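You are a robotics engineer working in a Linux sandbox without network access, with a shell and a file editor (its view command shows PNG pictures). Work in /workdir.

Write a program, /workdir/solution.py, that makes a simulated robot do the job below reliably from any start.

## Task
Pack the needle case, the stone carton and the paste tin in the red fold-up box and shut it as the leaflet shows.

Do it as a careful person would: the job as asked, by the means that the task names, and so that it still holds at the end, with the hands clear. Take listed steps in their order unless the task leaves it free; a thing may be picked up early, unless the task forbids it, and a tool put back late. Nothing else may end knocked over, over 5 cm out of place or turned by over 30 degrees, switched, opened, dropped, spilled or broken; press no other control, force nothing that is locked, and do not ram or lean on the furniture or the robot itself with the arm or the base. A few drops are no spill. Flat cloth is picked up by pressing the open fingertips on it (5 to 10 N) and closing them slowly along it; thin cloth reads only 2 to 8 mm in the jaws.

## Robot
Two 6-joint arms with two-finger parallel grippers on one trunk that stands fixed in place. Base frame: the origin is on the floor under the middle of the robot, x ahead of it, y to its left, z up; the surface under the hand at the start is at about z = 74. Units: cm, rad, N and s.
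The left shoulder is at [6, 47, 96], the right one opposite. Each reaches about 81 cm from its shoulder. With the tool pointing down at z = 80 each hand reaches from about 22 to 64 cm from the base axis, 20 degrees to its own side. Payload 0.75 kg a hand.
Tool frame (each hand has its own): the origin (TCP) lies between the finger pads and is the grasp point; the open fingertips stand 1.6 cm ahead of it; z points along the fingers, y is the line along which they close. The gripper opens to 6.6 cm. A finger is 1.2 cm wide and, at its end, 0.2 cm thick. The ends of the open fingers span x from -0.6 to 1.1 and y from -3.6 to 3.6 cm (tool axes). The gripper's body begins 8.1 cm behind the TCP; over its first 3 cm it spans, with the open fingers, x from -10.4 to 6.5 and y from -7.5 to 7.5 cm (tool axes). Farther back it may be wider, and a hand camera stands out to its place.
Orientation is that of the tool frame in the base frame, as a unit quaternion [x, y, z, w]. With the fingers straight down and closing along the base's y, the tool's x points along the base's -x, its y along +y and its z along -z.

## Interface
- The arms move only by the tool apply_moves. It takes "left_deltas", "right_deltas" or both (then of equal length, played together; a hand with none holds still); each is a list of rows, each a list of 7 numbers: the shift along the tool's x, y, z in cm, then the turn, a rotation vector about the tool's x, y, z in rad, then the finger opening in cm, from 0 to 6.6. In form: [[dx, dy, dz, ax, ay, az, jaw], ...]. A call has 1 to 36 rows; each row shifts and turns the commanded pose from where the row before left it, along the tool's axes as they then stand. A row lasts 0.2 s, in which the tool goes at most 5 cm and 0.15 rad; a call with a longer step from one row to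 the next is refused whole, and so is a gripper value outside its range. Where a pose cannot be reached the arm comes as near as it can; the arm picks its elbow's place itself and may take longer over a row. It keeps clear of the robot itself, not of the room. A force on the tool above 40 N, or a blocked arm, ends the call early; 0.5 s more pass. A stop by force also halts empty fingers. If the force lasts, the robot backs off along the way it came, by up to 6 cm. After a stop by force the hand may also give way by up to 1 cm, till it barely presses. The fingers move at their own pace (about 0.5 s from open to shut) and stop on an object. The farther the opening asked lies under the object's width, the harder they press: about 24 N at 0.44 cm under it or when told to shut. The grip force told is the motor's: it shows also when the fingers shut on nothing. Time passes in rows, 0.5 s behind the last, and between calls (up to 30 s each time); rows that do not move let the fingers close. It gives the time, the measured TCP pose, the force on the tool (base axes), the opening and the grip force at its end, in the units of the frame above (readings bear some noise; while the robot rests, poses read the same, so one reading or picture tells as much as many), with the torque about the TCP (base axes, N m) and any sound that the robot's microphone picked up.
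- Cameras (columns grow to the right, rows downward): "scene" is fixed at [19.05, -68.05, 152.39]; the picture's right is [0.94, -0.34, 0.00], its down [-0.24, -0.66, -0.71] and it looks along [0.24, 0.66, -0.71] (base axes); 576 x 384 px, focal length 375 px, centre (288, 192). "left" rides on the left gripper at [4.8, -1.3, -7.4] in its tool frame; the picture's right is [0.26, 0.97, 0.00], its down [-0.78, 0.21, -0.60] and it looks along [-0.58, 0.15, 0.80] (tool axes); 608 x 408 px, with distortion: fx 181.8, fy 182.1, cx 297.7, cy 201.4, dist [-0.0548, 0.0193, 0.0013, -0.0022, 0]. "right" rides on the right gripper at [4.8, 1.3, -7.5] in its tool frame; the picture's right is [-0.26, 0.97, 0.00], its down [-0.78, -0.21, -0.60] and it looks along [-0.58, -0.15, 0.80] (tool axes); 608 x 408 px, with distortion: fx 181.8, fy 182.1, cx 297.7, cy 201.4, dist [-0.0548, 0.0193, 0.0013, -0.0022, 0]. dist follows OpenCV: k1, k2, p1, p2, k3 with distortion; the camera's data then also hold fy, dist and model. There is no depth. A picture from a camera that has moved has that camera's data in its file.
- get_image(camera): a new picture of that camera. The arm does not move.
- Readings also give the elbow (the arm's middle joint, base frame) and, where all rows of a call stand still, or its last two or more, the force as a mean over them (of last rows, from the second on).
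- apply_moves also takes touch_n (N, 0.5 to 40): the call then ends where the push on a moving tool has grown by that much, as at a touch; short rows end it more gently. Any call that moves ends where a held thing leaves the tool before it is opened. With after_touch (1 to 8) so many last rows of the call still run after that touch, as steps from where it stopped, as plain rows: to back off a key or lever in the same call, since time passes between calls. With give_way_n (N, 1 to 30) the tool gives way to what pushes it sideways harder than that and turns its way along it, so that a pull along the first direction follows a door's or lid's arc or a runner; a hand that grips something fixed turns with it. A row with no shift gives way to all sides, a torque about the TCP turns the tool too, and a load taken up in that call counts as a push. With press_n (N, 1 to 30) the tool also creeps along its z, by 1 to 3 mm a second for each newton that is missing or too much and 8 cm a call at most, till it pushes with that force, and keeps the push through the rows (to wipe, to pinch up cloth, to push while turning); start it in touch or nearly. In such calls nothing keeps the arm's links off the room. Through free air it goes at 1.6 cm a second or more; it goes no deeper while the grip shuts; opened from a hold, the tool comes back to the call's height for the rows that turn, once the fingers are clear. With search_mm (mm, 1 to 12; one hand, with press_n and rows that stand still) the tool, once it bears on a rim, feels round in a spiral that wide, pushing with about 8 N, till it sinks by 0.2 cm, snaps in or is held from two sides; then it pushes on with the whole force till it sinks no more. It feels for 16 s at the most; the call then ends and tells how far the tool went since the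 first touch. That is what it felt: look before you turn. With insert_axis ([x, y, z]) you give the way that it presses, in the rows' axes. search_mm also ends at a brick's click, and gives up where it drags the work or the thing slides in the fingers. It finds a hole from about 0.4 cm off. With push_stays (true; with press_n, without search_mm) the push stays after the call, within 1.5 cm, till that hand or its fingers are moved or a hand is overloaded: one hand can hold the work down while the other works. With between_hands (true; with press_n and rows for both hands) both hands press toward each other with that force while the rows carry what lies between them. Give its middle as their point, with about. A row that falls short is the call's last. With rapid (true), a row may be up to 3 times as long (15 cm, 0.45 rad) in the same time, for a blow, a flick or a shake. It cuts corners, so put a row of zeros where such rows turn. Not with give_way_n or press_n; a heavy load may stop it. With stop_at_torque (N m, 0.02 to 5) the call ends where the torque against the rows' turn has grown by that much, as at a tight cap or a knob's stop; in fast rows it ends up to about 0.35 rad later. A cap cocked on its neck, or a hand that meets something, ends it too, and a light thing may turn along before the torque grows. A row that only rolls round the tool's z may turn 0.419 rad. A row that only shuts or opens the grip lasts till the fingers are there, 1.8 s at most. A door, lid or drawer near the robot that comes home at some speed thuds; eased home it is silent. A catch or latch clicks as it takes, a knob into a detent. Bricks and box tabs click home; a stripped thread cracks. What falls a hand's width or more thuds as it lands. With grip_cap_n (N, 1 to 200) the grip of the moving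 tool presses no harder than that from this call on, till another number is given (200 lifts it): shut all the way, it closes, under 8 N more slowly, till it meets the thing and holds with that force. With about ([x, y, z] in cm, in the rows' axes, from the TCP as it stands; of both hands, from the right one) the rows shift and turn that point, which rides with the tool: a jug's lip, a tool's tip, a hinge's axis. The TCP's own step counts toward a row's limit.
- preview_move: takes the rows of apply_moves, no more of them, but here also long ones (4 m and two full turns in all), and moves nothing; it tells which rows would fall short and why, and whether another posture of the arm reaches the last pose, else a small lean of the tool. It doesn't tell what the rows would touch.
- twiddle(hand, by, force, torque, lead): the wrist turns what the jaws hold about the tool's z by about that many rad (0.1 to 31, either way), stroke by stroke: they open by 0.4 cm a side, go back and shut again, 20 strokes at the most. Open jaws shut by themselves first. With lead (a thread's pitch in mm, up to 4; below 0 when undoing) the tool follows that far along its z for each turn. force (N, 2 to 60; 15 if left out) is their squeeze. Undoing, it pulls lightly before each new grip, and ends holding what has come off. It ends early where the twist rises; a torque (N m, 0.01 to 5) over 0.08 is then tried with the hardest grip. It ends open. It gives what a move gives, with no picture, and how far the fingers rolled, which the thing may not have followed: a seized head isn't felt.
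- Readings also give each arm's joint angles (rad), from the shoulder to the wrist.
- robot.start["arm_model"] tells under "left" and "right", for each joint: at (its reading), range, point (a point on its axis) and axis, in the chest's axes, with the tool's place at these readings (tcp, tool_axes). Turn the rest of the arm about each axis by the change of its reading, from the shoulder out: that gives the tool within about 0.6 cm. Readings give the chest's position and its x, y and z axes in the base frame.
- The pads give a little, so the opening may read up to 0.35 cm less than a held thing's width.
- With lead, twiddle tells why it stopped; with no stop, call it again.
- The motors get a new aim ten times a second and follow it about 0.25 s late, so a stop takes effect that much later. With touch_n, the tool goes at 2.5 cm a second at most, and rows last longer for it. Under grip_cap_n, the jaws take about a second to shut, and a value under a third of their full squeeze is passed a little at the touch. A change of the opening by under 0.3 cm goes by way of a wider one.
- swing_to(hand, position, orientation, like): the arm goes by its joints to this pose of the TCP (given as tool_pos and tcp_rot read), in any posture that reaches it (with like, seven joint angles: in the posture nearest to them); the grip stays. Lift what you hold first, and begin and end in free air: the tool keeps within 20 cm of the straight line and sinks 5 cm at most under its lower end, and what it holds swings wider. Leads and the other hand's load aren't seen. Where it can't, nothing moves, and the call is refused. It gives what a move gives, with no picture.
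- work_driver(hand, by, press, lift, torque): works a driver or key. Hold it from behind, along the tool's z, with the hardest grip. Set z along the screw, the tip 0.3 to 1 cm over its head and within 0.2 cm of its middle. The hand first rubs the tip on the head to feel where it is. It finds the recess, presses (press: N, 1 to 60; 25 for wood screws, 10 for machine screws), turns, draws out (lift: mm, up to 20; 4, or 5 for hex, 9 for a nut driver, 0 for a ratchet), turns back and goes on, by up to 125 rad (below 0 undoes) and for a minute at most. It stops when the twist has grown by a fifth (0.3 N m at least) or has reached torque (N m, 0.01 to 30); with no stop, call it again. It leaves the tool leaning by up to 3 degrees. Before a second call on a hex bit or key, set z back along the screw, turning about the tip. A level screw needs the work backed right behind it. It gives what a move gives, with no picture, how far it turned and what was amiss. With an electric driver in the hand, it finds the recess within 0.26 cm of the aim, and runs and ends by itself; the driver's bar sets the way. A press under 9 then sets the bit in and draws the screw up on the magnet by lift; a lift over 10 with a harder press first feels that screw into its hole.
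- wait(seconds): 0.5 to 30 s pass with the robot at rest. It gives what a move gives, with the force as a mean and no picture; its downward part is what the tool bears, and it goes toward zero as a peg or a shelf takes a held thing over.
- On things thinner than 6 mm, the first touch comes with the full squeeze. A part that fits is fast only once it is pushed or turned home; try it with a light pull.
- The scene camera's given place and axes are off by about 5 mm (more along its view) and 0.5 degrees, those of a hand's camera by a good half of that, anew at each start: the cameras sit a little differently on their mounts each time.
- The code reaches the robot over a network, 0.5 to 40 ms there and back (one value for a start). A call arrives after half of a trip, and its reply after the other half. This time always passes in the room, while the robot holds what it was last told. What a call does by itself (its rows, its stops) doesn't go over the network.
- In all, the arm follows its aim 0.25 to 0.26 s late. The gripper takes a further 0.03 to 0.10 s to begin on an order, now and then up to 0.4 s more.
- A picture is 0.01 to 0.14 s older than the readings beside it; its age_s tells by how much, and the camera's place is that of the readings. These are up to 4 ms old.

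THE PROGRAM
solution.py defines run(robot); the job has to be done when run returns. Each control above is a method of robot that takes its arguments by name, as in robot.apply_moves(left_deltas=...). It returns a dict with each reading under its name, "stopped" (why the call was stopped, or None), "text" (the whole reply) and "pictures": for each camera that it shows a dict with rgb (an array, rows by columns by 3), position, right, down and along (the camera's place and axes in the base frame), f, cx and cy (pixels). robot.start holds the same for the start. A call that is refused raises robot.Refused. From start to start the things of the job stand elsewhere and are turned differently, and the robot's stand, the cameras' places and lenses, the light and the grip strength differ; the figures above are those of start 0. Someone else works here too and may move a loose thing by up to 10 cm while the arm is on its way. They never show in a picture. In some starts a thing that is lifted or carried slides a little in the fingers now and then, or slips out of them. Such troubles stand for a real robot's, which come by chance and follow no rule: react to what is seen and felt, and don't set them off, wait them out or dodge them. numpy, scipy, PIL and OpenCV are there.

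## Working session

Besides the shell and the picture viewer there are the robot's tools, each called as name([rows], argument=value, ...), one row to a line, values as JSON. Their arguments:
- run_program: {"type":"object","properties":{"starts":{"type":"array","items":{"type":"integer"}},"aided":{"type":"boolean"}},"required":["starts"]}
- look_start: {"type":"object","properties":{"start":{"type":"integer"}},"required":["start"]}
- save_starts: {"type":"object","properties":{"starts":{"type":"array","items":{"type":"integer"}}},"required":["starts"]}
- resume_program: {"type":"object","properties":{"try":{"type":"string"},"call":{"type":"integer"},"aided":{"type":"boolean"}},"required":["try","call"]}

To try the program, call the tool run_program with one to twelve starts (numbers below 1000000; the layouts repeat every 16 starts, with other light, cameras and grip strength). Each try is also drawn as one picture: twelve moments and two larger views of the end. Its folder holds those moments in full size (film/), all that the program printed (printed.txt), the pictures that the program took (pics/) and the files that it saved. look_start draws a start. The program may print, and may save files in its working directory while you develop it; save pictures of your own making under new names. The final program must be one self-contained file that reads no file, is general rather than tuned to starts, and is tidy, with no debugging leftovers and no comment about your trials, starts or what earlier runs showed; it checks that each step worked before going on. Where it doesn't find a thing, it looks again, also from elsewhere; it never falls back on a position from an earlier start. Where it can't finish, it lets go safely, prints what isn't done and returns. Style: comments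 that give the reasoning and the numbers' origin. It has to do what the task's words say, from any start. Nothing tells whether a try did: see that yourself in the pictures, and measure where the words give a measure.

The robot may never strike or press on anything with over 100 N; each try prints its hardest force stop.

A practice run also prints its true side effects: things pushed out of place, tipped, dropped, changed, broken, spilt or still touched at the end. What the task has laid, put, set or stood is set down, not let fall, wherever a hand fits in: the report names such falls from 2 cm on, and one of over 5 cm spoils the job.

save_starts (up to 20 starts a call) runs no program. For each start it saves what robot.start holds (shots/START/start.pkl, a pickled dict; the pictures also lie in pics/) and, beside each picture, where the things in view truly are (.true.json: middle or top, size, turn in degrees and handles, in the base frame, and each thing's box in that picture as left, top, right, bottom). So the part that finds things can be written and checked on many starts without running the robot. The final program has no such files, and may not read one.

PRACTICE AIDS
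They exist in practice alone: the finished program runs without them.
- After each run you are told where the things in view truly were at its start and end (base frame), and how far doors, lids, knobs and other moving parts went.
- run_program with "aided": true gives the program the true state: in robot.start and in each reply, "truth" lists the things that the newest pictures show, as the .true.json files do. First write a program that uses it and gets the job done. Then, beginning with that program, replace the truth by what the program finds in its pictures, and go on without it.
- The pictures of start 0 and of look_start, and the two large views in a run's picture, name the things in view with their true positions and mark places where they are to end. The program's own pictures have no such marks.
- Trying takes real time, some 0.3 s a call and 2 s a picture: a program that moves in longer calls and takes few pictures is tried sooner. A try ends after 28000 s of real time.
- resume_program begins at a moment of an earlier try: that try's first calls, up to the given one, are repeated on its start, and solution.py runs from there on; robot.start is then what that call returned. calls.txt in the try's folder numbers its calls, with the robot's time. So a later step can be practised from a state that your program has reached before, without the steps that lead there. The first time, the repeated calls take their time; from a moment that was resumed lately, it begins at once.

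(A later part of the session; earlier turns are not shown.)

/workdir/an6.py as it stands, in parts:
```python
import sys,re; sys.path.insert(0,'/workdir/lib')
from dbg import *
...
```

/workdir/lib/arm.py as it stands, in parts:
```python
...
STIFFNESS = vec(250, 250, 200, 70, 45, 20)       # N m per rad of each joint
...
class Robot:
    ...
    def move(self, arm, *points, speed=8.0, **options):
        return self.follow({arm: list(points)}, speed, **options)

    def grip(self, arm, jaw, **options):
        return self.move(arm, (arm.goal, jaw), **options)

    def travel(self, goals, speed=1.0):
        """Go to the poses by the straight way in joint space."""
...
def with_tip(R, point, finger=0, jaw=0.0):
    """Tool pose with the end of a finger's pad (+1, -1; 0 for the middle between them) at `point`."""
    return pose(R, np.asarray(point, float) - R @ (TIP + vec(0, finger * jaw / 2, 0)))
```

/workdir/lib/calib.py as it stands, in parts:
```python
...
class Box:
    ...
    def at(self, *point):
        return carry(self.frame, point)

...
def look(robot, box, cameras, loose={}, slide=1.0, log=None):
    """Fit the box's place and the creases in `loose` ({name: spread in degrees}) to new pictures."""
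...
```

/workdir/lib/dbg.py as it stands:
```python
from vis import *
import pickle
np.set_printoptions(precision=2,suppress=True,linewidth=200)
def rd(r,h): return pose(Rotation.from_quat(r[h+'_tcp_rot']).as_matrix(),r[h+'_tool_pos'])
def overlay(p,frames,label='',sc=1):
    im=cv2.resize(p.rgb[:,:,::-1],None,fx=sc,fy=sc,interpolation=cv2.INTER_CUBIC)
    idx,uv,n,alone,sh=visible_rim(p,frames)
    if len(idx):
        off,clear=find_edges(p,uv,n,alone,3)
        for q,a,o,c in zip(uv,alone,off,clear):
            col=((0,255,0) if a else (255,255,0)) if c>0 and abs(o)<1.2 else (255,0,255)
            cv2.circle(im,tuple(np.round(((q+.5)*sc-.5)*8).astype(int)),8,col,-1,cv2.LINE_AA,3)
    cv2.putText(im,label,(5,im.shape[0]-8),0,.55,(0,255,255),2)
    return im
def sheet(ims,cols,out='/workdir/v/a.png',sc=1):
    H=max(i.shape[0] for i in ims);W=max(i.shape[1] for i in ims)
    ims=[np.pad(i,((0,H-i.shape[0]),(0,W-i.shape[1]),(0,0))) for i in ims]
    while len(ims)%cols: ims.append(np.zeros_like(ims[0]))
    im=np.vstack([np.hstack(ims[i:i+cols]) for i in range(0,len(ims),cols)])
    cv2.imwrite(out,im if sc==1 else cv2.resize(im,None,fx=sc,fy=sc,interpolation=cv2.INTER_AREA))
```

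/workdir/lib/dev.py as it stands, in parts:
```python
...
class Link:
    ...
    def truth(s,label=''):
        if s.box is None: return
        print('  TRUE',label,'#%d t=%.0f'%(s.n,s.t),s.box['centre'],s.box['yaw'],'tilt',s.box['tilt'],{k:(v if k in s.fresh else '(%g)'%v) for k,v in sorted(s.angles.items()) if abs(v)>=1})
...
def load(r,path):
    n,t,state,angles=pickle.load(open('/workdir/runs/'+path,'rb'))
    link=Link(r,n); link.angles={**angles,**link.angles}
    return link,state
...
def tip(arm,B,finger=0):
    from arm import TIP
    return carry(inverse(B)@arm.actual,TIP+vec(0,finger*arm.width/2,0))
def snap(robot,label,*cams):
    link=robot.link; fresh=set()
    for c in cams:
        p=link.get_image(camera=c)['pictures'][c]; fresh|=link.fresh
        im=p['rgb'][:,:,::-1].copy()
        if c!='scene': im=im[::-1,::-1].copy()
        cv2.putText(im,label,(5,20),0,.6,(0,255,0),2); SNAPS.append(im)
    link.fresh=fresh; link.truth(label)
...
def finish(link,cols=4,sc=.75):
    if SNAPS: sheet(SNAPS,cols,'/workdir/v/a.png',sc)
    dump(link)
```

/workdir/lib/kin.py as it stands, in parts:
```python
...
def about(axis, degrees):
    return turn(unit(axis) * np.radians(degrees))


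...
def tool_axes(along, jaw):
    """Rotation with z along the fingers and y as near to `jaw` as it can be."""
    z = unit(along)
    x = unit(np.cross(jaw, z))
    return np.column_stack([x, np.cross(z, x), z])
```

```bash
cd /workdir; cat lib/calib.py
```

```text
from arm import *
from scipy.optimize import least_squares


def nudged(T, x):
    """T shifted by x[:3] (cm) and turned by x[3:] (degrees) along its own axes."""
    return T @ pose(turn(np.radians(x[3:6])), x[:3])


def difference(A, B):
    D = inverse(A) @ B
    return np.r_[D[:3, 3], np.degrees(turn_vector(D[:3, :3]))]


def top_view(picture, image, z, place=None, cell=0.5):
    """`image` as seen from above on the level z; rows run along x from 0, columns along y from -70."""
    x, y = np.meshgrid(np.arange(0, 90, cell), np.arange(-70, 70, cell), indexing="ij")
    P = carry(inverse(picture.place if place is None else place), np.stack([x, y, np.full_like(x, z)], -1))
    return sample(image, np.where(P[..., 2:] > 1, np.clip(picture.pixels(P), -9, 9999), -9))


def find_flat_blank(views):
    """Best place (x, y, yaw) of the flat blank in [(picture, place), ...] and the share of it that shows red."""
    red = sum(top_view(p, p.red, TABLE_Z + CARD, place) for p, place in views)
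    light = sum(top_view(p, p.light, TABLE_Z + CARD, place) for p, place in views)
    evidence = np.pad((red - light) / np.maximum(1, red + light), 76).astype(np.float32)
    best = (-np.inf,)
    for yaw in range(0, 360, 4):
        shape = np.zeros((153, 153), np.uint8)
        for _, _, _, outline in PANELS.values():
            corners = outline @ about(UP, yaw)[:2, :2].T / 0.5 + 76
            cv2.fillPoly(shape, [np.round(corners[:, ::-1] * 8).astype(np.int32)], 1, shift=3)
        template = 2.0 * shape - cv2.dilate(shape, np.ones((9, 9), np.uint8))
        score = cv2.matchTemplate(evidence, template.astype(np.float32), cv2.TM_CCORR)
        i, j = np.unravel_index(np.argmax(score), score.shape)
        if score[i, j] > best[0]:
            seen = np.sum(np.maximum(evidence[i:i + 153, j:j + 153], 0) * shape) / shape.sum()
            best = (score[i, j], vec(0.5 * i, 0.5 * j - 70, yaw), seen)
    return best[1:]


def camera_over_blank(picture, guess, doubt):
    """The camera's pose in the flat blank's frame, its covariance and the number of matched rim points."""
    def frames_for(x):
        return [frames_of(inverse(nudged(guess, x)), {})]
    starts = [np.zeros(6)]
    if doubt > 1:
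        starts += [np.r_[0, 0, 0, a, b, c] for a in (-6, 0, 6) for b in (-6, 0, 6) for c in (-5, 5)]
    spread = [2, 2, 2, 6, 6, 6]
    fits = [fit_edges([picture], frames_for, x, spread, (24, 16, 10, 6, 3), prior=np.zeros(6)) for x in starts]
    x = max(fits, key=lambda fit: fit[2])[0]
    x, covariance, matched = fit_edges([picture], frames_for, x, spread, (4, 3, 2), prior=np.zeros(6))
    return nudged(guess, x), covariance, matched


def finger_corners(arm):
    """Per open finger: a point up its front edge, the tip's two corners and a point up its back edge."""
    return [np.array([(1.1, y * (1.22 if y * arm.side < 0 else 1.21), 0.3), (0.89, y, 1.6),
                      (-0.14, y, 1.6), (-0.84, y * 1.075, 0.3)]) for y in (-3.3, 3.3)]


def see_fingertips(arm, pictures):
    """Pixels of the four tip corners. The fingers are what stays dark in all pictures of the hand's camera."""
    bright = np.percentile([np.exp(p.shade) for p in pictures], 75, axis=0).astype(np.float32)
    shifts = np.array([(a, b) for a in range(-22, 23) for b in range(-22, 23)], float)
    steps = np.arange(-5, 5.01, 0.25)

    def along_edges(corners):
        for a, b in zip(corners, corners[1:]):
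            normal = unit(vec(b[1] - a[1], a[0] - b[0]))
            normal *= np.sign(((a + b) / 2 - corners.mean(axis=0)) @ normal)
            yield a + np.linspace(0.18, 0.85, 12)[:, None] * (b - a), normal

    found = []
    for finger in finger_corners(arm):
        corners = pictures[0].project(finger, arm.mount)
        score = sum(np.minimum(np.log(sample(bright, P + shifts[:, None] + 2.5 * n) /
                                      sample(bright, P + shifts[:, None] - 2.5 * n)), 0.8).sum(axis=1)
                    for P, n in along_edges(corners))
        corners = corners + shifts[np.argmax(score)]
        for _ in range(3):
            lines = []
            for P, n in along_edges(corners):
                profile = sample(bright, P[:, None] + steps[None, :, None] * n)
                rise = profile[:, 6:] - profile[:, :-6]
                rise = np.maximum(rise - 0.5 * rise.max(axis=1, keepdims=True), 0)
                edge = P + ((rise @ steps[3:-3]) / (rise.sum(axis=1) + 1e-9))[:, None] * n
                dx, dy, x, y = cv2.fitLine(edge.astype(np.float32), cv2.DIST_HUBER, 0, 0.01, 0.01).ravel()
                lines.append(vec(dy, -dx, dx * y - dy * x))
            for k in (0, 1):
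                crossing = np.cross(lines[k], lines[k + 1])
                corners[[3 * k, 1 + k]] += crossing[:2] / crossing[2] - corners[1 + k]
        found.append(corners[1:3])
    return np.vstack(found)


def solve_calibration(arms, sightings, tips, blank):
    """Joint offsets, camera mounts and the blank's place from {arm: [(joints, camera in blank, covariance)]}."""
    def misses(x):
        box, out = lying(*x[:3]), [(x[:3] - blank) / [1, 1, 0.7]]
        for arm, own in zip(arms, x[3:].reshape(-1, 12)):
            mount = nudged(arm.mount, own[6:])
            out.append(own / [1.5, 1.5, 1.5, 5, 3, 5, 0.25, 0.25, 0.25, 0.4, 0.4, 0.4])
            for joints, camera, covariance in sightings[arm]:
                d = difference(camera, inverse(box) @ arm.kin.forward(joints + np.radians(own[:6])) @ mount)
                out.append(np.linalg.solve(np.linalg.cholesky(covariance + np.diag([0.06] * 3 + [0.2] * 3) ** 2), d))
            if arm in tips:
                picture, pixels = tips[arm]
                out.append((picture.project(np.vstack([f[1:3] for f in finger_corners(arm)]), mount) - pixels).ravel() / 0.7)
        return np.concatenate(out)
    fit = least_squares(misses, np.r_[blank, np.zeros(12 * len(arms))], loss="soft_l1", f_scale=2.0)
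    return fit.x[:3], fit.x[3:].reshape(-1, 12), fit.fun


def viewpoints(arm, middle):
    """Reachable poses that show the blank from well apart in all three wrist joints."""
    out = unit((middle - arm.kin.shoulder) * [1, 1, 0])
    across = np.cross(UP, out)
    poses = []
    for swerve, roll, height, tilt in ((0, 0, 24, 15), (28, -55, 20, 20), (-25, 10, 17, 32), (-20, 75, 22, 10), (10, -110, 15, 30), (5, 30, 13, 10)):
        along = unit(-UP + out * np.tan(np.radians(tilt)) + across * arm.side * np.tan(np.radians(swerve)))
        R = tool_axes(along, across) @ about(UP, roll * arm.side)
        gaze = R @ vec(-0.12, 0, 1)
        T = pose(R, middle + gaze * height / gaze[2])
        for _ in range(40):
            if arm.margin(T) > 0.2 and T[0, 3] > 27:
                poses.append(T)
                break
            T = pose(R, T[:3, 3] + (vec(1, 0, 0) if T[0, 3] <= 27 else -out))
    return poses


def parked(arm):
    return pose(tool_axes(-UP, vec(0.6 * arm.side, 1, 0)), (34, 38 * arm.side, 100))


def calibrate(robot, log=None):
    for arm in robot.arms:
        robot.swing(arm, parked(arm))
    scene = robot.picture("scene")
    blank, seen = find_flat_blank([(scene, scene.place)])
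    blank = fit_edges([scene], lambda x: [frames_of(inverse(scene.place) @ lying(*x), {})], blank, [2, 2, 4], (8, 5, 3))[0]
    sightings, tips = {arm: [] for arm in robot.arms}, {}
    for arm in robot.arms:
        pictures, own, seen_at = [], np.zeros(12), blank
        for T in viewpoints(arm, carry(lying(*blank), (0, 3, 0))):
            robot.travel({arm: T})
            picture = robot.picture(arm.name)
            guess = inverse(lying(*seen_at)) @ arm.kin.forward(arm.joints + np.radians(own[:6])) @ nudged(arm.mount, own[6:])
            camera, covariance, matched = camera_over_blank(picture, guess, 2 if len(pictures) < 2 else 0)
            print(arm.name, round(matched), difference(guess, camera))
            if log is not None:
                log.append((picture, frames_of(inverse(camera), {})))
            pictures.append(picture)
            sightings[arm].append((arm.joints, camera, covariance))
            seen_at, (own,), _ = solve_calibration([arm], sightings, {}, blank)
        tips[arm] = pictures[0], see_fingertips(arm, pictures)
        robot.travel({arm: parked(arm)})
    blank, found, misses = solve_calibration(robot.arms, sightings, tips, blank)
    for arm, own in zip(robot.arms, found):
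        motor = arm.motor_joints(arm.goal)
        arm.offsets, arm.mount = np.radians(own[:6]), nudged(arm.mount, own[6:])
        arm.goal = arm.kin.forward(motor + arm.offsets)
    guess = inverse(lying(*blank)) @ scene.place
    robot.scene_place = lying(*blank) @ nudged(guess, fit_edges(
        [scene], lambda x: [frames_of(inverse(nudged(guess, x)), {})], np.zeros(6), [0.7, 0.7, 1.2, 0.6, 0.6, 0.6], (8, 5, 3, 2))[0])
    print(blank, found, np.sqrt(np.mean(misses ** 2)), np.abs(misses).max())
    return blank


class Box:
    """What is known of the box: its place (x, y, yaw) and the angle of each crease."""

    def __init__(self, place):
        self.place, self.angles = np.array(place, float), dict.fromkeys(HINGES, 0.0)

    @property
    def frame(self):
        return lying(*self.place)

    def at(self, *point):
        return carry(self.frame, point)

    def way(self, *direction):
        return self.frame[:3, :3] @ np.array(direction, float)

    def on(self, panel, *point):
        return carry(self.frame @ panel_poses(self.angles)[panel], point)


def look(robot, box, cameras, loose={}, slide=1.0, log=None):
    """Fit the box's place and the creases in `loose` ({name: spread in degrees}) to new pictures."""
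    pictures = [robot.picture(getattr(c, "name", c)) for c in cameras]
    places = [robot.scene_place if c == "scene" else c.camera for c in cameras]
    names = list(loose)

    def frames_for(x):
        panels = frames_of(lying(*x[:3]), {**box.angles, **dict(zip(names, x[3:]))})
        return [inverse(nudged(place, own)) @ panels for place, own in zip(places, x[3 + len(names):].reshape(-1, 6))]
    start = np.r_[box.place, [box.angles[n] for n in names], np.zeros(6 * len(places))]
    spread = np.r_[slide, slide, 3 * slide, list(loose.values()), ([0.05] * 3 + [0.3] * 3) * len(places)]
    x, covariance, matched = fit_edges(pictures, frames_for, start, spread)
    box.place = x[:3]
    box.angles.update(zip(names, x[3:]))
    if log is not None:
        log += zip(pictures, frames_for(x))
    return matched
```

View /workdir/start0/pics/000_scene.png

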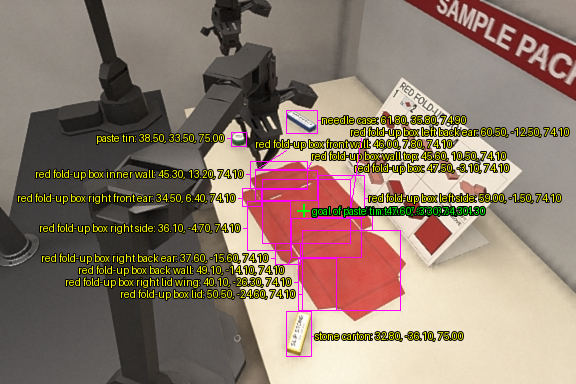

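```bash
cd /workdir; ls v pics runs/*/; cat shots/9/pics/*scene.true.json | head -c 5000
```

```text
pics:

runs/002_start0/:
calls.txt
film
film.png
pics
printed.txt
solution.py

runs/003_start15/:
calls.txt
film
film.png
log.pkl
pics
printed.txt
solution.py

runs/004_start15/:
cal.png
calls.txt
ck_cal.pkl
film
film.png
log.pkl
pics
printed.txt
solution.py

runs/005_start15/:
calls.txt
film
film.png
log.pkl
pics
printed.txt
solution.py

runs/006_start9/:
calls.txt
ck_cal.pkl
film
film.png
log.pkl
pics
printed.txt
solution.py

v:
a.png
b.png
r0.png
s0.png
{"time_s": 0.0, "things": [{"name": "needle case", "centre": [55.4, 38.8, 74.9], "size": [12.5, 3.4, 1.9], "yaw": 116.0, "tilt": 0, "foot_top_z": [74.0, 75.9], "box": [255, 107, 282, 126]}, {"name": "red fold-up box inside", "top": [44.0, 9.5, 74.3], "size": [15.6, 13.6], "yaw": -180.0}, {"name": "stone carton", "centre": [51.8, -41.3, 75.0], "size": [8.5, 3.0, 2.0], "yaw": 166.0, "tilt": 0, "foot_top_z": [74.0, 76.0], "box": [394, 315, 435, 340]}, {"name": "paste tin", "centre": [37.2, 41.7, 75.0], "size": [5.4, 5.4, 2.0], "yaw": -68.0, "tilt": 0, "foot_top_z": [74.0, 76.0]}, {"name": "red fold-up box", "centre": [44.0, 9.6, 74.1], "size": [18.3, 17.3, 0.3], "yaw": -180.0, "tilt": 0, "foot_top_z": [74.0, 74.3], "box": [250, 161, 320, 225]}, {"name": "red fold-up box inner wall", "centre": [44.0, 26.1, 74.1], "handles": [[44.0, 27.7, 74.1]], "moves": "turns", "axis": [1.0, 0.0, 0.0], "pivot": [44.0, 23.8, 74.1], "now": 0.0, "shut_open": [90.0, 0.0], "box": [252, 142, 281, 162]}, {"name": "red fold-up box wall top", "centre": [44.0, 23.5, 74.1], "moves": "turns", "axis": [1.0, 0.0, 0.0], "pivot": [44.0, 23.1, 74.1], "now": -0.0, "shut_open": [90.0, 0.0], "box": [253, 150, 282, 163]}, {"name": "red fold-up box right back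 ear", "centre": [32.5, -1.4, 74.1], "handles": [[32.9, -3.4, 74.1]], "moves": "turns", "axis": [-1.0, 0.0, 0.0], "pivot": [32.4, 1.3, 74.1], "now": 0.0, "shut_open": [90.0, 0.0], "box": [249, 225, 272, 246]}, {"name": "red fold-up box right lid wing", "centre": [33.5, -12.3, 74.1], "handles": [[32.1, -13.4, 74.1]], "moves": "turns", "axis": [0.0, 1.0, 0.0], "pivot": [35.3, -12.0, 74.1], "now": 0.0, "shut_open": [90.0, 0.0], "box": [270, 240, 304, 288]}, {"name": "red fold-up box front wall", "centre": [44.0, 20.7, 74.1], "moves": "turns", "axis": [1.0, 0.0, 0.0], "pivot": [44.0, 18.3, 74.1], "now": -0.0, "shut_open": [90.0, 0.0], "box": [248, 151, 291, 177]}, {"name": "red fold-up box right front ear", "centre": [32.4, 20.9, 74.1], "handles": [[32.9, 23.1, 74.1]], "moves": "turns", "axis": [1.0, 0.0, 0.0], "pivot": [32.4, 17.9, 74.1], "now": -0.0, "shut_open": [90.0, 0.0]}, {"name": "red fold-up box left front ear", "centre": [55.5, 20.9, 74.1], "handles": [[54.6, 23.2, 74.1]], "moves": "turns", "axis": [1.0, 0.0, 0.0], "pivot": [55.6, 18.0, 74.1], "now": -0.0, "shut_open": [90.0, 0.0], "box": [283, 146, 303, 161]}, {"name": "red fold-up box right side", "centre": [32.4, 9.6, 74.1], "moves": "turns", "axis": [0.0, 1.0, 0.0], "pivot": [34.9, 9.6, 74.1], "now": 0.0, "shut_open": [90.0, 0.0], "box": [243, 202, 264, 232]}, {"name": "red fold-up box lid", "centre": [44.0, -12.0, 74.1], "moves": "turns", "axis": [-1.0, 0.0, 0.0], "pivot": [44.0, -3.8, 74.1], "now": 0.0, "shut_open": [90.0, 0.0], "box": [274, 212, 363, 288]}, {"name": "red fold-up box back wall", "centre": [44.0, -1.4, 74.1], "moves": "turns", "axis": [-1.0, 0.0, 0.0], "pivot": [44.0, 1.0, 74.1], "now": -0.0, "shut_open": [90.0, 0.0], "box": [264, 199, 330, 239]}, {"name": "red fold-up box lid flap", "centre":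 [44.1, -22.1, 74.1], "handles": [[44.1, -23.3, 74.1]], "moves": "turns", "axis": [-1.0, 0.0, 0.0], "pivot": [44.1, -20.1, 74.1], "now": 0.0, "shut_open": [90.0, 0.0], "box": [307, 257, 367, 298]}]}
```

```bash
cd /workdir; cat > solution.py <<'EOF'
import sys; sys.path.insert(0,'/workdir/lib')
from calib import *
import dev, arm as A
def run(r):
    link,(robot,box)=dev.load(r,'006_start9/ck_cal.pkl'); robot.link=link; link.robot=robot
    A.STIFFNESS[:]=(250,250,300,70,80,20)
    L,R=robot.arms; B=box.frame; X,Y=B[:3,0],B[:3,1]; at=box.at
    def P(roll,z,jaw,x=8.6):
        return with_tip(about(-Y,roll)@tool_axes(-UP,-X),at(x,-2,z),1,jaw)
    robot.travel({L:P(-2,3,6.2)})
    robot.grip(L,6.2)
    print(box.place,look(robot,box,[L]),box.place);link.truth(); B=box.frame; X,Y=B[:3,0],B[:3,1]
    def rep(s): print(s,'in',dev.tip(L,B,1),'out',dev.tip(L,B,-1),'w',L.width,'F',L.force,link.last.get('left_finger_force'))
    T=P(-2,.5,6.2);robot.move(L,T,T,T,speed=4);rep('near')
    for f in (4,8):
        robot.move(L,(T,6.2,-UP*f),T,T);rep(f)
    dev.snap(robot,'down','left')
    T=P(-2,.5,5.4)
    robot.move(L,(T,0.),T,T,T,T,T,grip_cap_n=5);rep('shut')
    dev.snap(robot,'shut','left')
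    for a in (3,10,20,30,40):
        T=P(a,.5,L.width);robot.move(L,T,T,T,speed=4);rep(a)
        dev.snap(robot,str(a),'left')
    robot.move(L,(P(40,.5,6.6),6.6),P(40,.5,6.6),P(40,.5,6.6));rep('open')
    dev.snap(robot,'open','left','scene')
    link.wait(seconds=20)
    dev.snap(robot,'20s','left')
    dev.finish(link)
EOF
```

```text
(no output)
```

resume_program(try="006_start9", call=30, aided=true)

```text
start 9: the program ran to its end; ended at 110 s after 24 calls; force stops 1, the hardest at 40 N; side effects: none; picture: runs/007_start9/film.png
truly, at the start (base frame, cm): needle case middle [55.4, 38.8, 74.9], turned 116.0 degrees; red fold-up box inside top [44.0, 9.5, 74.3], turned -180.0 degrees; stone carton middle [51.8, -41.3, 75.0], turned 166.0 degrees; paste tin middle [37.2, 41.7, 75.0], turned -68.0 degrees; red fold-up box middle [44.0, 9.6, 74.1], turned -180.0 degrees; red fold-up box inner wall middle [44.0, 26.1, 74.1], turned to 0.0 degrees (shut 90.0, open 0.0); red fold-up box wall top middle [44.0, 23.5, 74.1], turned to -0.0 degrees (shut 90.0, open 0.0); red fold-up box right back ear middle [32.5, -1.4, 74.1], turned to 0.0 degrees (shut 90.0, open 0.0); red fold-up box right lid wing middle [33.5, -12.3, 74.1], turned to 0.0 degrees (shut 90.0, open 0.0); red fold-up box front wall middle [44.0, 20.7, 74.1], turned to -0.0 degrees (shut 90.0, open 0.0); red fold-up box right front ear middle [32.4, 20.9, 74.1], turned to -0.0 degrees (shut 90.0, open 0.0); red fold-up box left front ear middle [55.5, 20.9, 74.1], turned to -0.0 degrees (shut 90.0, open 0.0); red fold-up box right side middle [32.4, 9.6, 74.1], turned to 0.0 degrees (shut 90.0, open 0.0); red fold-up box lid middle [44.0, -12.0, 74.1], turned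 to 0.0 degrees (shut 90.0, open 0.0); red fold-up box back wall middle [44.0, -1.4, 74.1], turned to -0.0 degrees (shut 90.0, open 0.0); red fold-up box lid flap middle [44.1, -22.1, 74.1], turned to 0.0 degrees (shut 90.0, open 0.0)
truly, at the end (base frame, cm): needle case middle [55.4, 38.8, 74.9], turned 116.0 degrees; stone carton middle [51.8, -41.3, 75.0], turned 166.0 degrees; paste tin middle [37.2, 41.7, 75.0], turned -68.0 degrees; red fold-up box middle [45.5, 8.6, 74.1], turned -180.0 degrees; red fold-up box right side middle [33.9, 8.6, 74.2], turned to 0.9 degrees (shut 90.0, open 0.0); red fold-up box right front ear middle [33.9, 19.8, 74.2], turned to 0.5 degrees (shut 90.0, open 0.0); red fold-up box front wall middle [45.4, 19.7, 74.2], turned to 0.9 degrees (shut 90.0, open 0.0); red fold-up box right back ear middle [33.9, -2.4, 74.2], turned to 0.7 degrees (shut 90.0, open 0.0); red fold-up box wall top middle [45.4, 22.4, 74.2], turned to 0.0 degrees (shut 90.0, open 0.0); red fold-up box back wall middle [45.5, -2.5, 74.2], turned to 0.0 degrees (shut 90.0, open 0.0); red fold-up box inner wall middle [45.4, 25.1, 74.3], turned to 0.0 degrees (shut 90.0, open 0.0); red fold-up box left side middle [57.0, 8.6, 74.2], turned to 0.1 degrees (shut 90.0, open 0.0); red fold-up box left front ear middle [57.0, 19.9, 74.2], turned to 0.3 degrees (shut 90.0, open 0.0); red fold-up box right lid wing middle [35.0, -13.4, 74.2], turned to 0.2 degrees (shut 90.0, open 0.0); red fold-up box left back ear middle [57.0, -2.4, 74.2], turned to 0.4 degrees (shut 90.0, open 0.0); red fold-up box lid middle [45.5, -13.0, 74.2], turned to -0.0 degrees (shut 90.0, open 0.0)
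truly, parts that move: red fold-up box inner wall turns from 90 (shut) to 0 (open) degrees: 0 at the start, 0 to 0 on the way, 0 at the end; red fold-up box wall top turns from 90 (shut) to 0 (open) degrees: -0 at the start, -0 to -0 on the way, 0 at the end; red fold-up box right back ear turns from 90 (shut) to 0 (open) degrees: 0 at the start, 0 to 0.7 on the way, 0.7 at the end; red fold-up box right lid wing turns from 90 (shut) to 0 (open) degrees: 0 at the start, 0 to 0.2 on the way, 0.2 at the end; red fold-up box front wall turns from 90 (shut) to 0 (open) degrees: -0 at the start, -0 to 0.9 on the way, 0.9 at the end; red fold-up box right front ear turns from 90 (shut) to 0 (open) degrees: -0 at the start, -0 to 0.5 on the way, 0.5 at the end; red fold-up box left front ear turns from 90 (shut) to 0 (open) degrees: -0 at the start, -0 to 0.3 on the way, 0.3 at the end; red fold-up box right side turns from 90 (shut) to 0 (open) degrees: 0 at the start, 0 to 0.9 on the way, 0.9 at the end
[ 44.16  10.11 180.53] 244.92095385882158 [ 44.19  10.18 180.6 ]
  TRUE  #33 t=74 [44.0, 9.6, 74.1] -180.0 tilt 0 {}
near in [ 8.57 -2.33  0.35] out [14.77 -2.32  0.14] w 6.2 F [-0.78  2.73  5.18] 0.4
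4 in [ 8.54 -2.37  0.32] out [14.71 -2.34  0.09] w 6.17 F [ 0.38 -0.05 13.96] 0.1
8 in [ 8.55 -2.36  0.32] out [14.75 -2.32  0.09] w 6.2 F [-2.22  4.69 18.06] 0.0
  TRUE down #37 t=78 [44.0, 9.6, 74.1] -180.0 tilt 0 {}
shut in [ 8.59 -2.26  0.3 ] out [13.87 -2.26  0.13] w 5.28 F [-5.93  6.53 14.02] 5.4
  TRUE shut #39 t=80 [44.0, 9.6, 74.1] -180.0 tilt 0 {}
3 in [ 9.24 -2.24  0.34] out [12.6  -2.24  0.52] w 3.37 F [-2.47  3.98  8.73] 0.7
  TRUE 3 #41 t=83 [43.5, 9.6, 74.1] -179.0 tilt 0 {}
10 in [ 9.73 -2.14  0.39] out [10.8  -2.14  0.59] w 1.09 F [-5.5   4.87 10.23] 0.1
  TRUE 10 #43 t=84 [43.1, 9.7, 74.1] -179.0 tilt 0 {}
20 in [ 9.51 -2.04  0.31] out [ 9.51 -2.04  0.31] w 0.0 F [-9.02  5.98 10.72] 5.3
  TRUE 20 #45 t=86 [43.3, 9.5, 74.1] -179.0 tilt 0 {}
30 in [ 8.93 -1.85  0.36] out [ 8.93 -1.85  0.36] w 0.0 F [-10.83   6.82  14.15] 5.9
  TRUE 30 #47 t=87 [43.9, 9.3, 74.1] -179.0 tilt 0 {}
40 in [ 8.78 -1.84  0.33] out [ 8.78 -1.84  0.33] w 0.0 F [-9.8   5.96 13.81] 5.8
  TRUE 40 #49 t=89 [44.0, 9.3, 74.1] -179.0 tilt 0 {}
   [50 t=89.6] ['stops so far: 1, the hardest at 40 N', 'stopped in row 2 (left hand): the force on the tool passed its limit at 40 N (the readings are from after the stop); the commanded pose is now the measured one']
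STOP stopped in row 2 (left hand): the force on the tool passed its limit at 40 N (the readings are from after the stop); the commanded pose is now the measured one []
open in [ 7.43 -1.29  0.48] out [10.51 -1.35  3.17] w 4.09 F [ 0.8 -0.5  9. ] 0.1
  TRUE open #52 t=90 [45.5, 8.6, 74.1] -180.0 tilt 0 {}
   [53 t=110.2] ['stops so far: 1, the hardest at 40 N']
  TRUE 20s #54 t=110 [45.5, 8.6, 74.1] -180.0 tilt 0 {}
```

```bash
cd /workdir; cat > solution.py <<'EOF'
import sys; sys.path.insert(0,'/workdir/lib')
from calib import *
import dev, arm as A
def run(r):
    link,(robot,box)=dev.load(r,'006_start9/ck_cal.pkl'); robot.link=link; link.robot=robot
    A.STIFFNESS[:]=(250,250,300,70,80,20)
    L,R=robot.arms; B=box.frame; X,Y=B[:3,0],B[:3,1]; at=box.at
    def P(roll,z,jaw,x=8.6):
        return with_tip(about(-Y,roll)@tool_axes(-UP,-X),at(x,-2,z),1,jaw)
    robot.travel({L:P(-2,3,6.2)})
    def rep(s): print(s,'in',dev.tip(L,B,1),'out',dev.tip(L,B,-1),'w',L.width,'F',L.force,link.last.get('left_finger_force'))
    for r0,cap in ((-4,2),(-4,4),(-4,9)):
        print('=====',r0,cap)
        robot.move(L,(P(r0,3,6.2),6.2,0*UP),P(r0,3,6.2),grip_cap_n=cap)
        print(box.place,look(robot,box,[L]),box.place);link.truth(); B=box.frame; X,Y=B[:3,0],B[:3,1]
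        T=P(r0,.55,6.2);robot.move(L,T,T,T,speed=4);rep('near')
        robot.move(L,(T,6.2,-UP*4),T,T);rep(4)
        T=P(r0,.55,5.4)
        robot.move(L,(T,4.8),T,T,T,T,T);rep('shut')
        for a in (-2,0,2,5,10,20):
            T=P(a,.55,5.3);robot.move(L,T,T,T,speed=1);rep(a)
            dev.snap(robot,str(a),'left')
            if L.width<4.9: break
        robot.move(L,(P(a,3,5.3),L.jaw,0*UP))
        dev.snap(robot,'off','left')
    dev.finish(link)
EOF
```

```text
(no output)
```

resume_program(try="006_start9", call=30, aided=true)

```text
start 9: the program ran to its end; ended at 100 s after 30 calls; force stops 0; side effects: none; picture: runs/008_start9/film.png
truly, at the start (base frame, cm): needle case middle [55.4, 38.8, 74.9], turned 116.0 degrees; red fold-up box inside top [44.0, 9.5, 74.3], turned -180.0 degrees; stone carton middle [51.8, -41.3, 75.0], turned 166.0 degrees; paste tin middle [37.2, 41.7, 75.0], turned -68.0 degrees; red fold-up box middle [44.0, 9.6, 74.1], turned -180.0 degrees; red fold-up box inner wall middle [44.0, 26.1, 74.1], turned to 0.0 degrees (shut 90.0, open 0.0); red fold-up box wall top middle [44.0, 23.5, 74.1], turned to -0.0 degrees (shut 90.0, open 0.0); red fold-up box right back ear middle [32.5, -1.4, 74.1], turned to 0.0 degrees (shut 90.0, open 0.0); red fold-up box right lid wing middle [33.5, -12.3, 74.1], turned to 0.0 degrees (shut 90.0, open 0.0); red fold-up box front wall middle [44.0, 20.7, 74.1], turned to -0.0 degrees (shut 90.0, open 0.0); red fold-up box right front ear middle [32.4, 20.9, 74.1], turned to -0.0 degrees (shut 90.0, open 0.0); red fold-up box left front ear middle [55.5, 20.9, 74.1], turned to -0.0 degrees (shut 90.0, open 0.0); red fold-up box right side middle [32.4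, 9.6, 74.1], turned to 0.0 degrees (shut 90.0, open 0.0); red fold-up box lid middle [44.0, -12.0, 74.1], turned to 0.0 degrees (shut 90.0, open 0.0); red fold-up box back wall middle [44.0, -1.4, 74.1], turned to -0.0 degrees (shut 90.0, open 0.0); red fold-up box lid flap middle [44.1, -22.1, 74.1], turned to 0.0 degrees (shut 90.0, open 0.0)
truly, at the end (base frame, cm): needle case middle [55.4, 38.8, 74.9], turned 116.0 degrees; red fold-up box inside top [44.7, 9.4, 74.3], turned 180.0 degrees; stone carton middle [51.8, -41.3, 75.0], turned 166.0 degrees; red fold-up box middle [44.7, 9.5, 74.1], turned 180.0 degrees; red fold-up box right side middle [33.1, 9.5, 74.2], turned to 0.1 degrees (shut 90.0, open 0.0); red fold-up box right front ear middle [33.1, 20.8, 74.2], turned to 0.0 degrees (shut 90.0, open 0.0); red fold-up box right back ear middle [33.1, -1.5, 74.2], turned to 0.0 degrees (shut 90.0, open 0.0); red fold-up box front wall middle [44.7, 20.6, 74.2], turned to 0.0 degrees (shut 90.0, open 0.0); red fold-up box wall top middle [44.7, 23.3, 74.2], turned to -0.0 degrees (shut 90.0, open 0.0); red fold-up box back wall middle [44.7, -1.6, 74.1], turned to 0.0 degrees (shut 90.0, open 0.0); red fold-up box inner wall middle [44.7, 26.0, 74.2], turned to -0.0 degrees (shut 90.0, open 0.0); red fold-up box left side middle [56.3, 9.5, 74.2], turned to 0.0 degrees (shut 90.0, open 0.0); red fold-up box right lid wing middle [34.1, -12.4, 74.2], turned to 0.0 degrees (shut 90.0, open 0.0); red fold-up box left front ear middle [56.3, 20.7, 74.2], turned to 0.0 degrees (shut 90.0, open 0.0); red fold-up box lid middle [44.6, -12.1, 74.1], turned to -0.0 degrees (shut 90.0, open 0.0); red fold-up box left back ear middle [56.2, -1.5, 74.2], turned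 to 0.0 degrees (shut 90.0, open 0.0)
truly, parts that move: red fold-up box inner wall turns from 90 (shut) to 0 (open) degrees: 0 at the start, 0 to 0 on the way, -0 at the end; red fold-up box wall top turns from 90 (shut) to 0 (open) degrees: -0 at the start, -0 to -0 on the way, -0 at the end; red fold-up box right back ear turns from 90 (shut) to 0 (open) degrees: 0 at the start, 0 to 0 on the way, 0 at the end; red fold-up box right lid wing turns from 90 (shut) to 0 (open) degrees: 0 at the start, 0 to 0 on the way, 0 at the end; red fold-up box front wall turns from 90 (shut) to 0 (open) degrees: -0 at the start, -0 to -0 on the way, 0 at the end; red fold-up box right front ear turns from 90 (shut) to 0 (open) degrees: -0 at the start, -0 to -0 on the way, 0 at the end; red fold-up box left front ear turns from 90 (shut) to 0 (open) degrees: -0 at the start, -0 to -0 on the way, 0 at the end; red fold-up box right side turns from 90 (shut) to 0 (open) degrees: 0 at the start, 0 to 0.2 on the way, 0.1 at the end
===== -4 2
[ 44.16  10.11 180.53] 242.16822038946012 [ 44.17  10.11 180.58]
  TRUE  #33 t=75 [44.0, 9.6, 74.1] -180.0 tilt 0 {}
near in [ 8.72 -2.16  0.45] out [14.81 -2.15  0.02] w 6.11 F [0.22 0.71 7.97] 0.1
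4 in [ 8.77 -2.13  0.44] out [14.86 -2.13  0.02] w 6.11 F [-0.69  2.43 12.71] 0.0
shut in [ 9.1  -2.01  0.38] out [14.77 -2.1   0.07] w 5.68 F [-12.95  10.08  15.01] 5.0
-2 in [ 8.86 -1.97  0.33] out [13.71 -1.97  0.21] w 4.85 F [-5.54  5.3   7.07] 0.0
  TRUE -2 #38 t=81 [44.3, 9.6, 74.1] -180.0 tilt 0 {}
  TRUE off #40 t=82 [44.3, 9.6, 74.1] 180.0 tilt 0 {}
===== -4 4
[ 44.17  10.11 180.58] 242.4985409356317 [ 44.47  10.12 180.47]
  TRUE  #42 t=83 [44.3, 9.6, 74.1] 180.0 tilt 0 {}
near in [ 8.42 -2.1   0.47] out [14.57 -2.09  0.05] w 6.17 F [-4.57  5.55  3.8 ] 0.4
4 in [ 8.39 -2.14  0.43] out [14.55 -2.14  0.01] w 6.17 F [-0.06 -3.09 12.04] 0.0
shut in [ 8.9  -2.1   0.31] out [14.57 -2.1   0.  ] w 5.68 F [-8.68  5.21  9.29] 2.3
-2 in [ 8.75 -2.08  0.31] out [13.67 -2.08  0.18] w 4.92 F [-4.79  4.47  6.21] 3.0
  TRUE -2 #47 t=90 [44.5, 9.6, 74.1] 180.0 tilt 0 {}
0 in [ 8.75 -2.06  0.33] out [13.6  -2.06  0.35] w 4.85 F [-4.51  5.03  5.  ] 0.0
  TRUE 0 #49 t=91 [44.5, 9.6, 74.1] 180.0 tilt 0 {}
  TRUE off #51 t=92 [44.5, 9.7, 74.2] 180.0 tilt 0 {}
===== -4 9
[ 44.47  10.12 180.47] 243.3036160004693 [ 44.68  10.23 180.35]
  TRUE  #53 t=93 [44.5, 9.7, 74.2] 180.0 tilt 0 {}
near in [ 8.76 -2.52  0.45] out [15.05 -2.56  0.02] w 6.3 F [-5.    5.31  8.9 ] 1.7
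4 in [ 8.82 -2.5   0.41] out [15.08 -2.55  0.03] w 6.27 F [-3.55  4.08 11.96] 1.3
shut in [ 9.08 -2.35  0.26] out [13.86 -2.39 -0.02] w 4.79 F [-6.96  6.19  8.36] 0.0
-2 in [ 8.95 -2.16  0.34] out [13.73 -2.16  0.21] w 4.79 F [-5.23  6.59  6.12] 0.1
  TRUE -2 #58 t=99 [44.7, 9.5, 74.1] 180.0 tilt 0 {}
  TRUE off #60 t=100 [44.7, 9.5, 74.1] 180.0 tilt 0 {}
```

```bash
cd /workdir; cat > solution.py <<'EOF'
import sys; sys.path.insert(0,'/workdir/lib')
from calib import *
import dev, arm as A
def run(r):
    link,(robot,box)=dev.load(r,'006_start9/ck_cal.pkl'); robot.link=link; link.robot=robot
    A.STIFFNESS[:]=(250,250,300,70,80,20)
    L,R=robot.arms; B=box.frame; X,Y=B[:3,0],B[:3,1]; at=box.at
    def P(roll,z,jaw,x=8.4):
        return with_tip(about(-Y,roll)@tool_axes(-UP,-X),at(x,-2,z),1,jaw)
    robot.travel({L:P(-2,3,6.2)})
    def rep(s): print(s,'in',dev.tip(L,B,1),'out',dev.tip(L,B,-1),'w',L.width,'F',L.force,link.last.get('left_finger_force'))
    for r0,cap in ((-2.6,2),(-2.6,4),(-2.6,9)):
        print('=====',r0,cap)
        robot.move(L,(P(r0,3,6.2),6.2,0*UP),P(r0,3,6.2),grip_cap_n=cap)
        print(box.place,look(robot,box,[L]),box.place);link.truth(); B=box.frame; X,Y=B[:3,0],B[:3,1]
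        T=P(r0,.45,6.2);robot.move(L,T,T,T,speed=4);rep('near')
        robot.move(L,(T,6.2,-UP*10),T,T);rep(4)
        T=P(r0,.45,5.5)
        robot.move(L,(T,4.5),T,T,T,T,T);rep('shut')
        for a in (-2,-1,0,1,2,5,10,20):
            T=P(a,.45,5.5);robot.move(L,T,T,T,speed=1);rep(a)
            if a>=0: dev.snap(robot,str(a),'left')
            if L.width<4.7: break
        robot.move(L,(P(a,3,5.3),L.jaw,0*UP))
        dev.snap(robot,'off','left')
    dev.finish(link)
EOF
```

```text
(no output)
```

resume_program(try="006_start9", call=30, aided=true)

```text
start 9: the program ran to its end; ended at 128 s after 58 calls; force stops 0; side effects: none; picture: runs/009_start9/film.png
truly, at the start (base frame, cm): needle case middle [55.4, 38.8, 74.9], turned 116.0 degrees; red fold-up box inside top [44.0, 9.5, 74.3], turned -180.0 degrees; stone carton middle [51.8, -41.3, 75.0], turned 166.0 degrees; paste tin middle [37.2, 41.7, 75.0], turned -68.0 degrees; red fold-up box middle [44.0, 9.6, 74.1], turned -180.0 degrees; red fold-up box inner wall middle [44.0, 26.1, 74.1], turned to 0.0 degrees (shut 90.0, open 0.0); red fold-up box wall top middle [44.0, 23.5, 74.1], turned to -0.0 degrees (shut 90.0, open 0.0); red fold-up box right back ear middle [32.5, -1.4, 74.1], turned to 0.0 degrees (shut 90.0, open 0.0); red fold-up box right lid wing middle [33.5, -12.3, 74.1], turned to 0.0 degrees (shut 90.0, open 0.0); red fold-up box front wall middle [44.0, 20.7, 74.1], turned to -0.0 degrees (shut 90.0, open 0.0); red fold-up box right front ear middle [32.4, 20.9, 74.1], turned to -0.0 degrees (shut 90.0, open 0.0); red fold-up box left front ear middle [55.5, 20.9, 74.1], turned to -0.0 degrees (shut 90.0, open 0.0); red fold-up box right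 side middle [32.4, 9.6, 74.1], turned to 0.0 degrees (shut 90.0, open 0.0); red fold-up box lid middle [44.0, -12.0, 74.1], turned to 0.0 degrees (shut 90.0, open 0.0); red fold-up box back wall middle [44.0, -1.4, 74.1], turned to -0.0 degrees (shut 90.0, open 0.0); red fold-up box lid flap middle [44.1, -22.1, 74.1], turned to 0.0 degrees (shut 90.0, open 0.0)
truly, at the end (base frame, cm): needle case middle [55.4, 38.8, 74.9], turned 116.0 degrees; red fold-up box inside top [43.3, 9.6, 74.3], turned -179.0 degrees; stone carton middle [51.8, -41.3, 75.0], turned 166.0 degrees; paste tin middle [37.2, 41.7, 75.0], turned -68.0 degrees; red fold-up box middle [43.3, 9.8, 74.1], turned -179.0 degrees; red fold-up box right side middle [31.8, 9.6, 74.2], turned to 0.0 degrees (shut 90.0, open 0.0); red fold-up box right front ear middle [31.6, 20.8, 74.2], turned to 0.0 degrees (shut 90.0, open 0.0); red fold-up box right back ear middle [32.0, -1.5, 74.2], turned to 0.1 degrees (shut 90.0, open 0.0); red fold-up box front wall middle [43.2, 20.8, 74.2], turned to 0.0 degrees (shut 90.0, open 0.0); red fold-up box wall top middle [43.1, 23.6, 74.2], turned to -0.0 degrees (shut 90.0, open 0.0); red fold-up box back wall middle [43.5, -1.3, 74.1], turned to 0.0 degrees (shut 90.0, open 0.0); red fold-up box inner wall middle [43.1, 26.3, 74.2], turned to -0.0 degrees (shut 90.0, open 0.0); red fold-up box left side middle [54.9, 10.0, 74.1], turned to -0.0 degrees (shut 90.0, open 0.0); red fold-up box right lid wing middle [33.2, -12.4, 74.2], turned to 0.1 degrees (shut 90.0, open 0.0); red fold-up box left front ear middle [54.7, 21.2, 74.2], turned to 0.0 degrees (shut 90.0, open 0.0); red fold-up box left back ear middle [55.1, -1.1, 74.2], turned to 0.1 degrees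 (shut 90.0, open 0.0)
truly, parts that move: red fold-up box inner wall turns from 90 (shut) to 0 (open) degrees: 0 at the start, 0 to 0 on the way, -0 at the end; red fold-up box wall top turns from 90 (shut) to 0 (open) degrees: -0 at the start, -0 to -0 on the way, -0 at the end; red fold-up box right back ear turns from 90 (shut) to 0 (open) degrees: 0 at the start, 0 to 0.1 on the way, 0.1 at the end; red fold-up box right lid wing turns from 90 (shut) to 0 (open) degrees: 0 at the start, 0 to 0.1 on the way, 0.1 at the end; red fold-up box front wall turns from 90 (shut) to 0 (open) degrees: -0 at the start, -0 to -0 on the way, 0 at the end; red fold-up box right front ear turns from 90 (shut) to 0 (open) degrees: -0 at the start, -0 to -0 on the way, 0 at the end; red fold-up box left front ear turns from 90 (shut) to 0 (open) degrees: -0 at the start, -0 to -0 on the way, 0 at the end; red fold-up box right side turns from 90 (shut) to 0 (open) degrees: 0 at the start, 0 to 8.9 on the way, 0 at the end
 in [ 8.61 -2.14  0.26] out [13.95 -2.17  0.05] w 5.35 F [-6.35  4.27 17.85] 3.7
-2 in [ 8.55 -2.17  0.3 ] out [13.89 -2.19  0.13] w 5.35 F [-5.93  6.1  13.79] 3.9
-1 in [ 8.56 -2.13  0.28] out [13.91 -2.15  0.21] w 5.35 F [-6.28  5.62 14.27] 3.6
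0 in [ 8.57 -2.1   0.35] out [13.92 -2.13  0.38] w 5.35 F [-6.3   5.59 13.92] 3.4
  TRUE 0 #57 t=99 [43.8, 9.6, 74.1] -180.0 tilt 0 {'side+': 4.0}
1 in [ 8.59 -2.06  0.32] out [13.94 -2.08  0.42] w 5.35 F [-5.18  4.94 12.57] 3.7
  TRUE 1 #59 t=100 [43.8, 9.6, 74.1] -180.0 tilt 0 {'side+': 4.8}
2 in [ 8.53 -2.11  0.32] out [13.88 -2.13  0.52] w 5.35 F [-5.29  5.   12.26] 3.4
  TRUE 2 #61 t=102 [43.8, 9.6, 74.1] -180.0 tilt 0 {'side+': 6.0}
5 in [ 8.58 -2.08  0.35] out [13.87 -2.09  0.82] w 5.31 F [-6.43  6.04 14.68] 2.8
  TRUE 5 #63 t=103 [43.8, 9.6, 74.1] -180.0 tilt 0 {'side+': 8.9}
10 in [ 8.72 -2.05  0.36] out [13.36 -2.05  1.22] w 4.72 F [-3.13  3.71 12.25] 0.1
  TRUE 10 #65 t=106 [43.7, 9.6, 74.1] -179.0 tilt 0 {}
20 in [ 8.84 -2.02  0.43] out [12.94 -2.03  1.91] w 4.36 F [-4.5   3.52 10.43] 0.1
  TRUE 20 #67 t=108 [43.6, 9.7, 74.1] -179.0 tilt 0 {}
  TRUE off #69 t=110 [43.5, 9.7, 74.2] -179.0 tilt 0 {}
===== -2.6 9
[ 44.    10.14 180.93] 243.6047562247847 [ 43.68  10.17 181.39]
  TRUE  #71 t=111 [43.5, 9.7, 74.2] -179.0 tilt 0 {}
near in [ 8.45 -2.18  0.31] out [14.65 -2.19  0.06] w 6.2 F [0.14 0.75 5.58] 0.0
4 in [ 8.45 -2.13  0.3 ] out [14.69 -2.14  0.  ] w 6.24 F [ 2.63 -2.57 20.05] 0.1
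shut in [ 8.5  -2.13  0.33] out [13.85 -2.15  0.12] w 5.35 F [-7.68  5.48 15.75] 9.1
-2 in [ 8.55 -2.11  0.32] out [13.9  -2.13  0.15] w 5.35 F [-6.91  7.14 15.97] 8.6
-1 in [ 8.6  -2.17  0.26] out [13.95 -2.2   0.2 ] w 5.35 F [-6.17  6.99 14.95] 8.7
0 in [ 8.55 -2.09  0.35] out [13.9  -2.11  0.39] w 5.35 F [-6.35  6.72 14.48] 8.2
  TRUE 0 #78 t=120 [43.5, 9.7, 74.1] -179.0 tilt 0 {'side+': 3.3}
1 in [ 8.56 -2.1   0.3 ] out [13.9  -2.12  0.44] w 5.35 F [-5.96  7.22 14.4 ] 8.6
  TRUE 1 #80 t=121 [43.5, 9.7, 74.1] -179.0 tilt 0 {'side+': 4.5}
2 in [ 8.55 -2.08  0.3 ] out [13.9  -2.09  0.5 ] w 5.35 F [-6.36  6.93 13.74] 8.8
  TRUE 2 #82 t=122 [43.5, 9.7, 74.1] -179.0 tilt 0 {'side+': 5.3}
5 in [ 8.54 -2.13  0.28] out [13.87 -2.13  0.79] w 5.35 F [-8.06  6.23 15.48] 7.4
  TRUE 5 #84 t=124 [43.5, 9.7, 74.1] -179.0 tilt 0 {'side+': 8.9}
10 in [ 8.64 -2.11  0.33] out [13.03 -2.12  1.12] w 4.46 F [-3.62  4.56 12.31] 0.0
  TRUE 10 #86 t=126 [43.4, 9.7, 74.1] -179.0 tilt 0 {}
  TRUE off #88 t=128 [43.3, 9.8, 74.1] -179.0 tilt 0 {}
```

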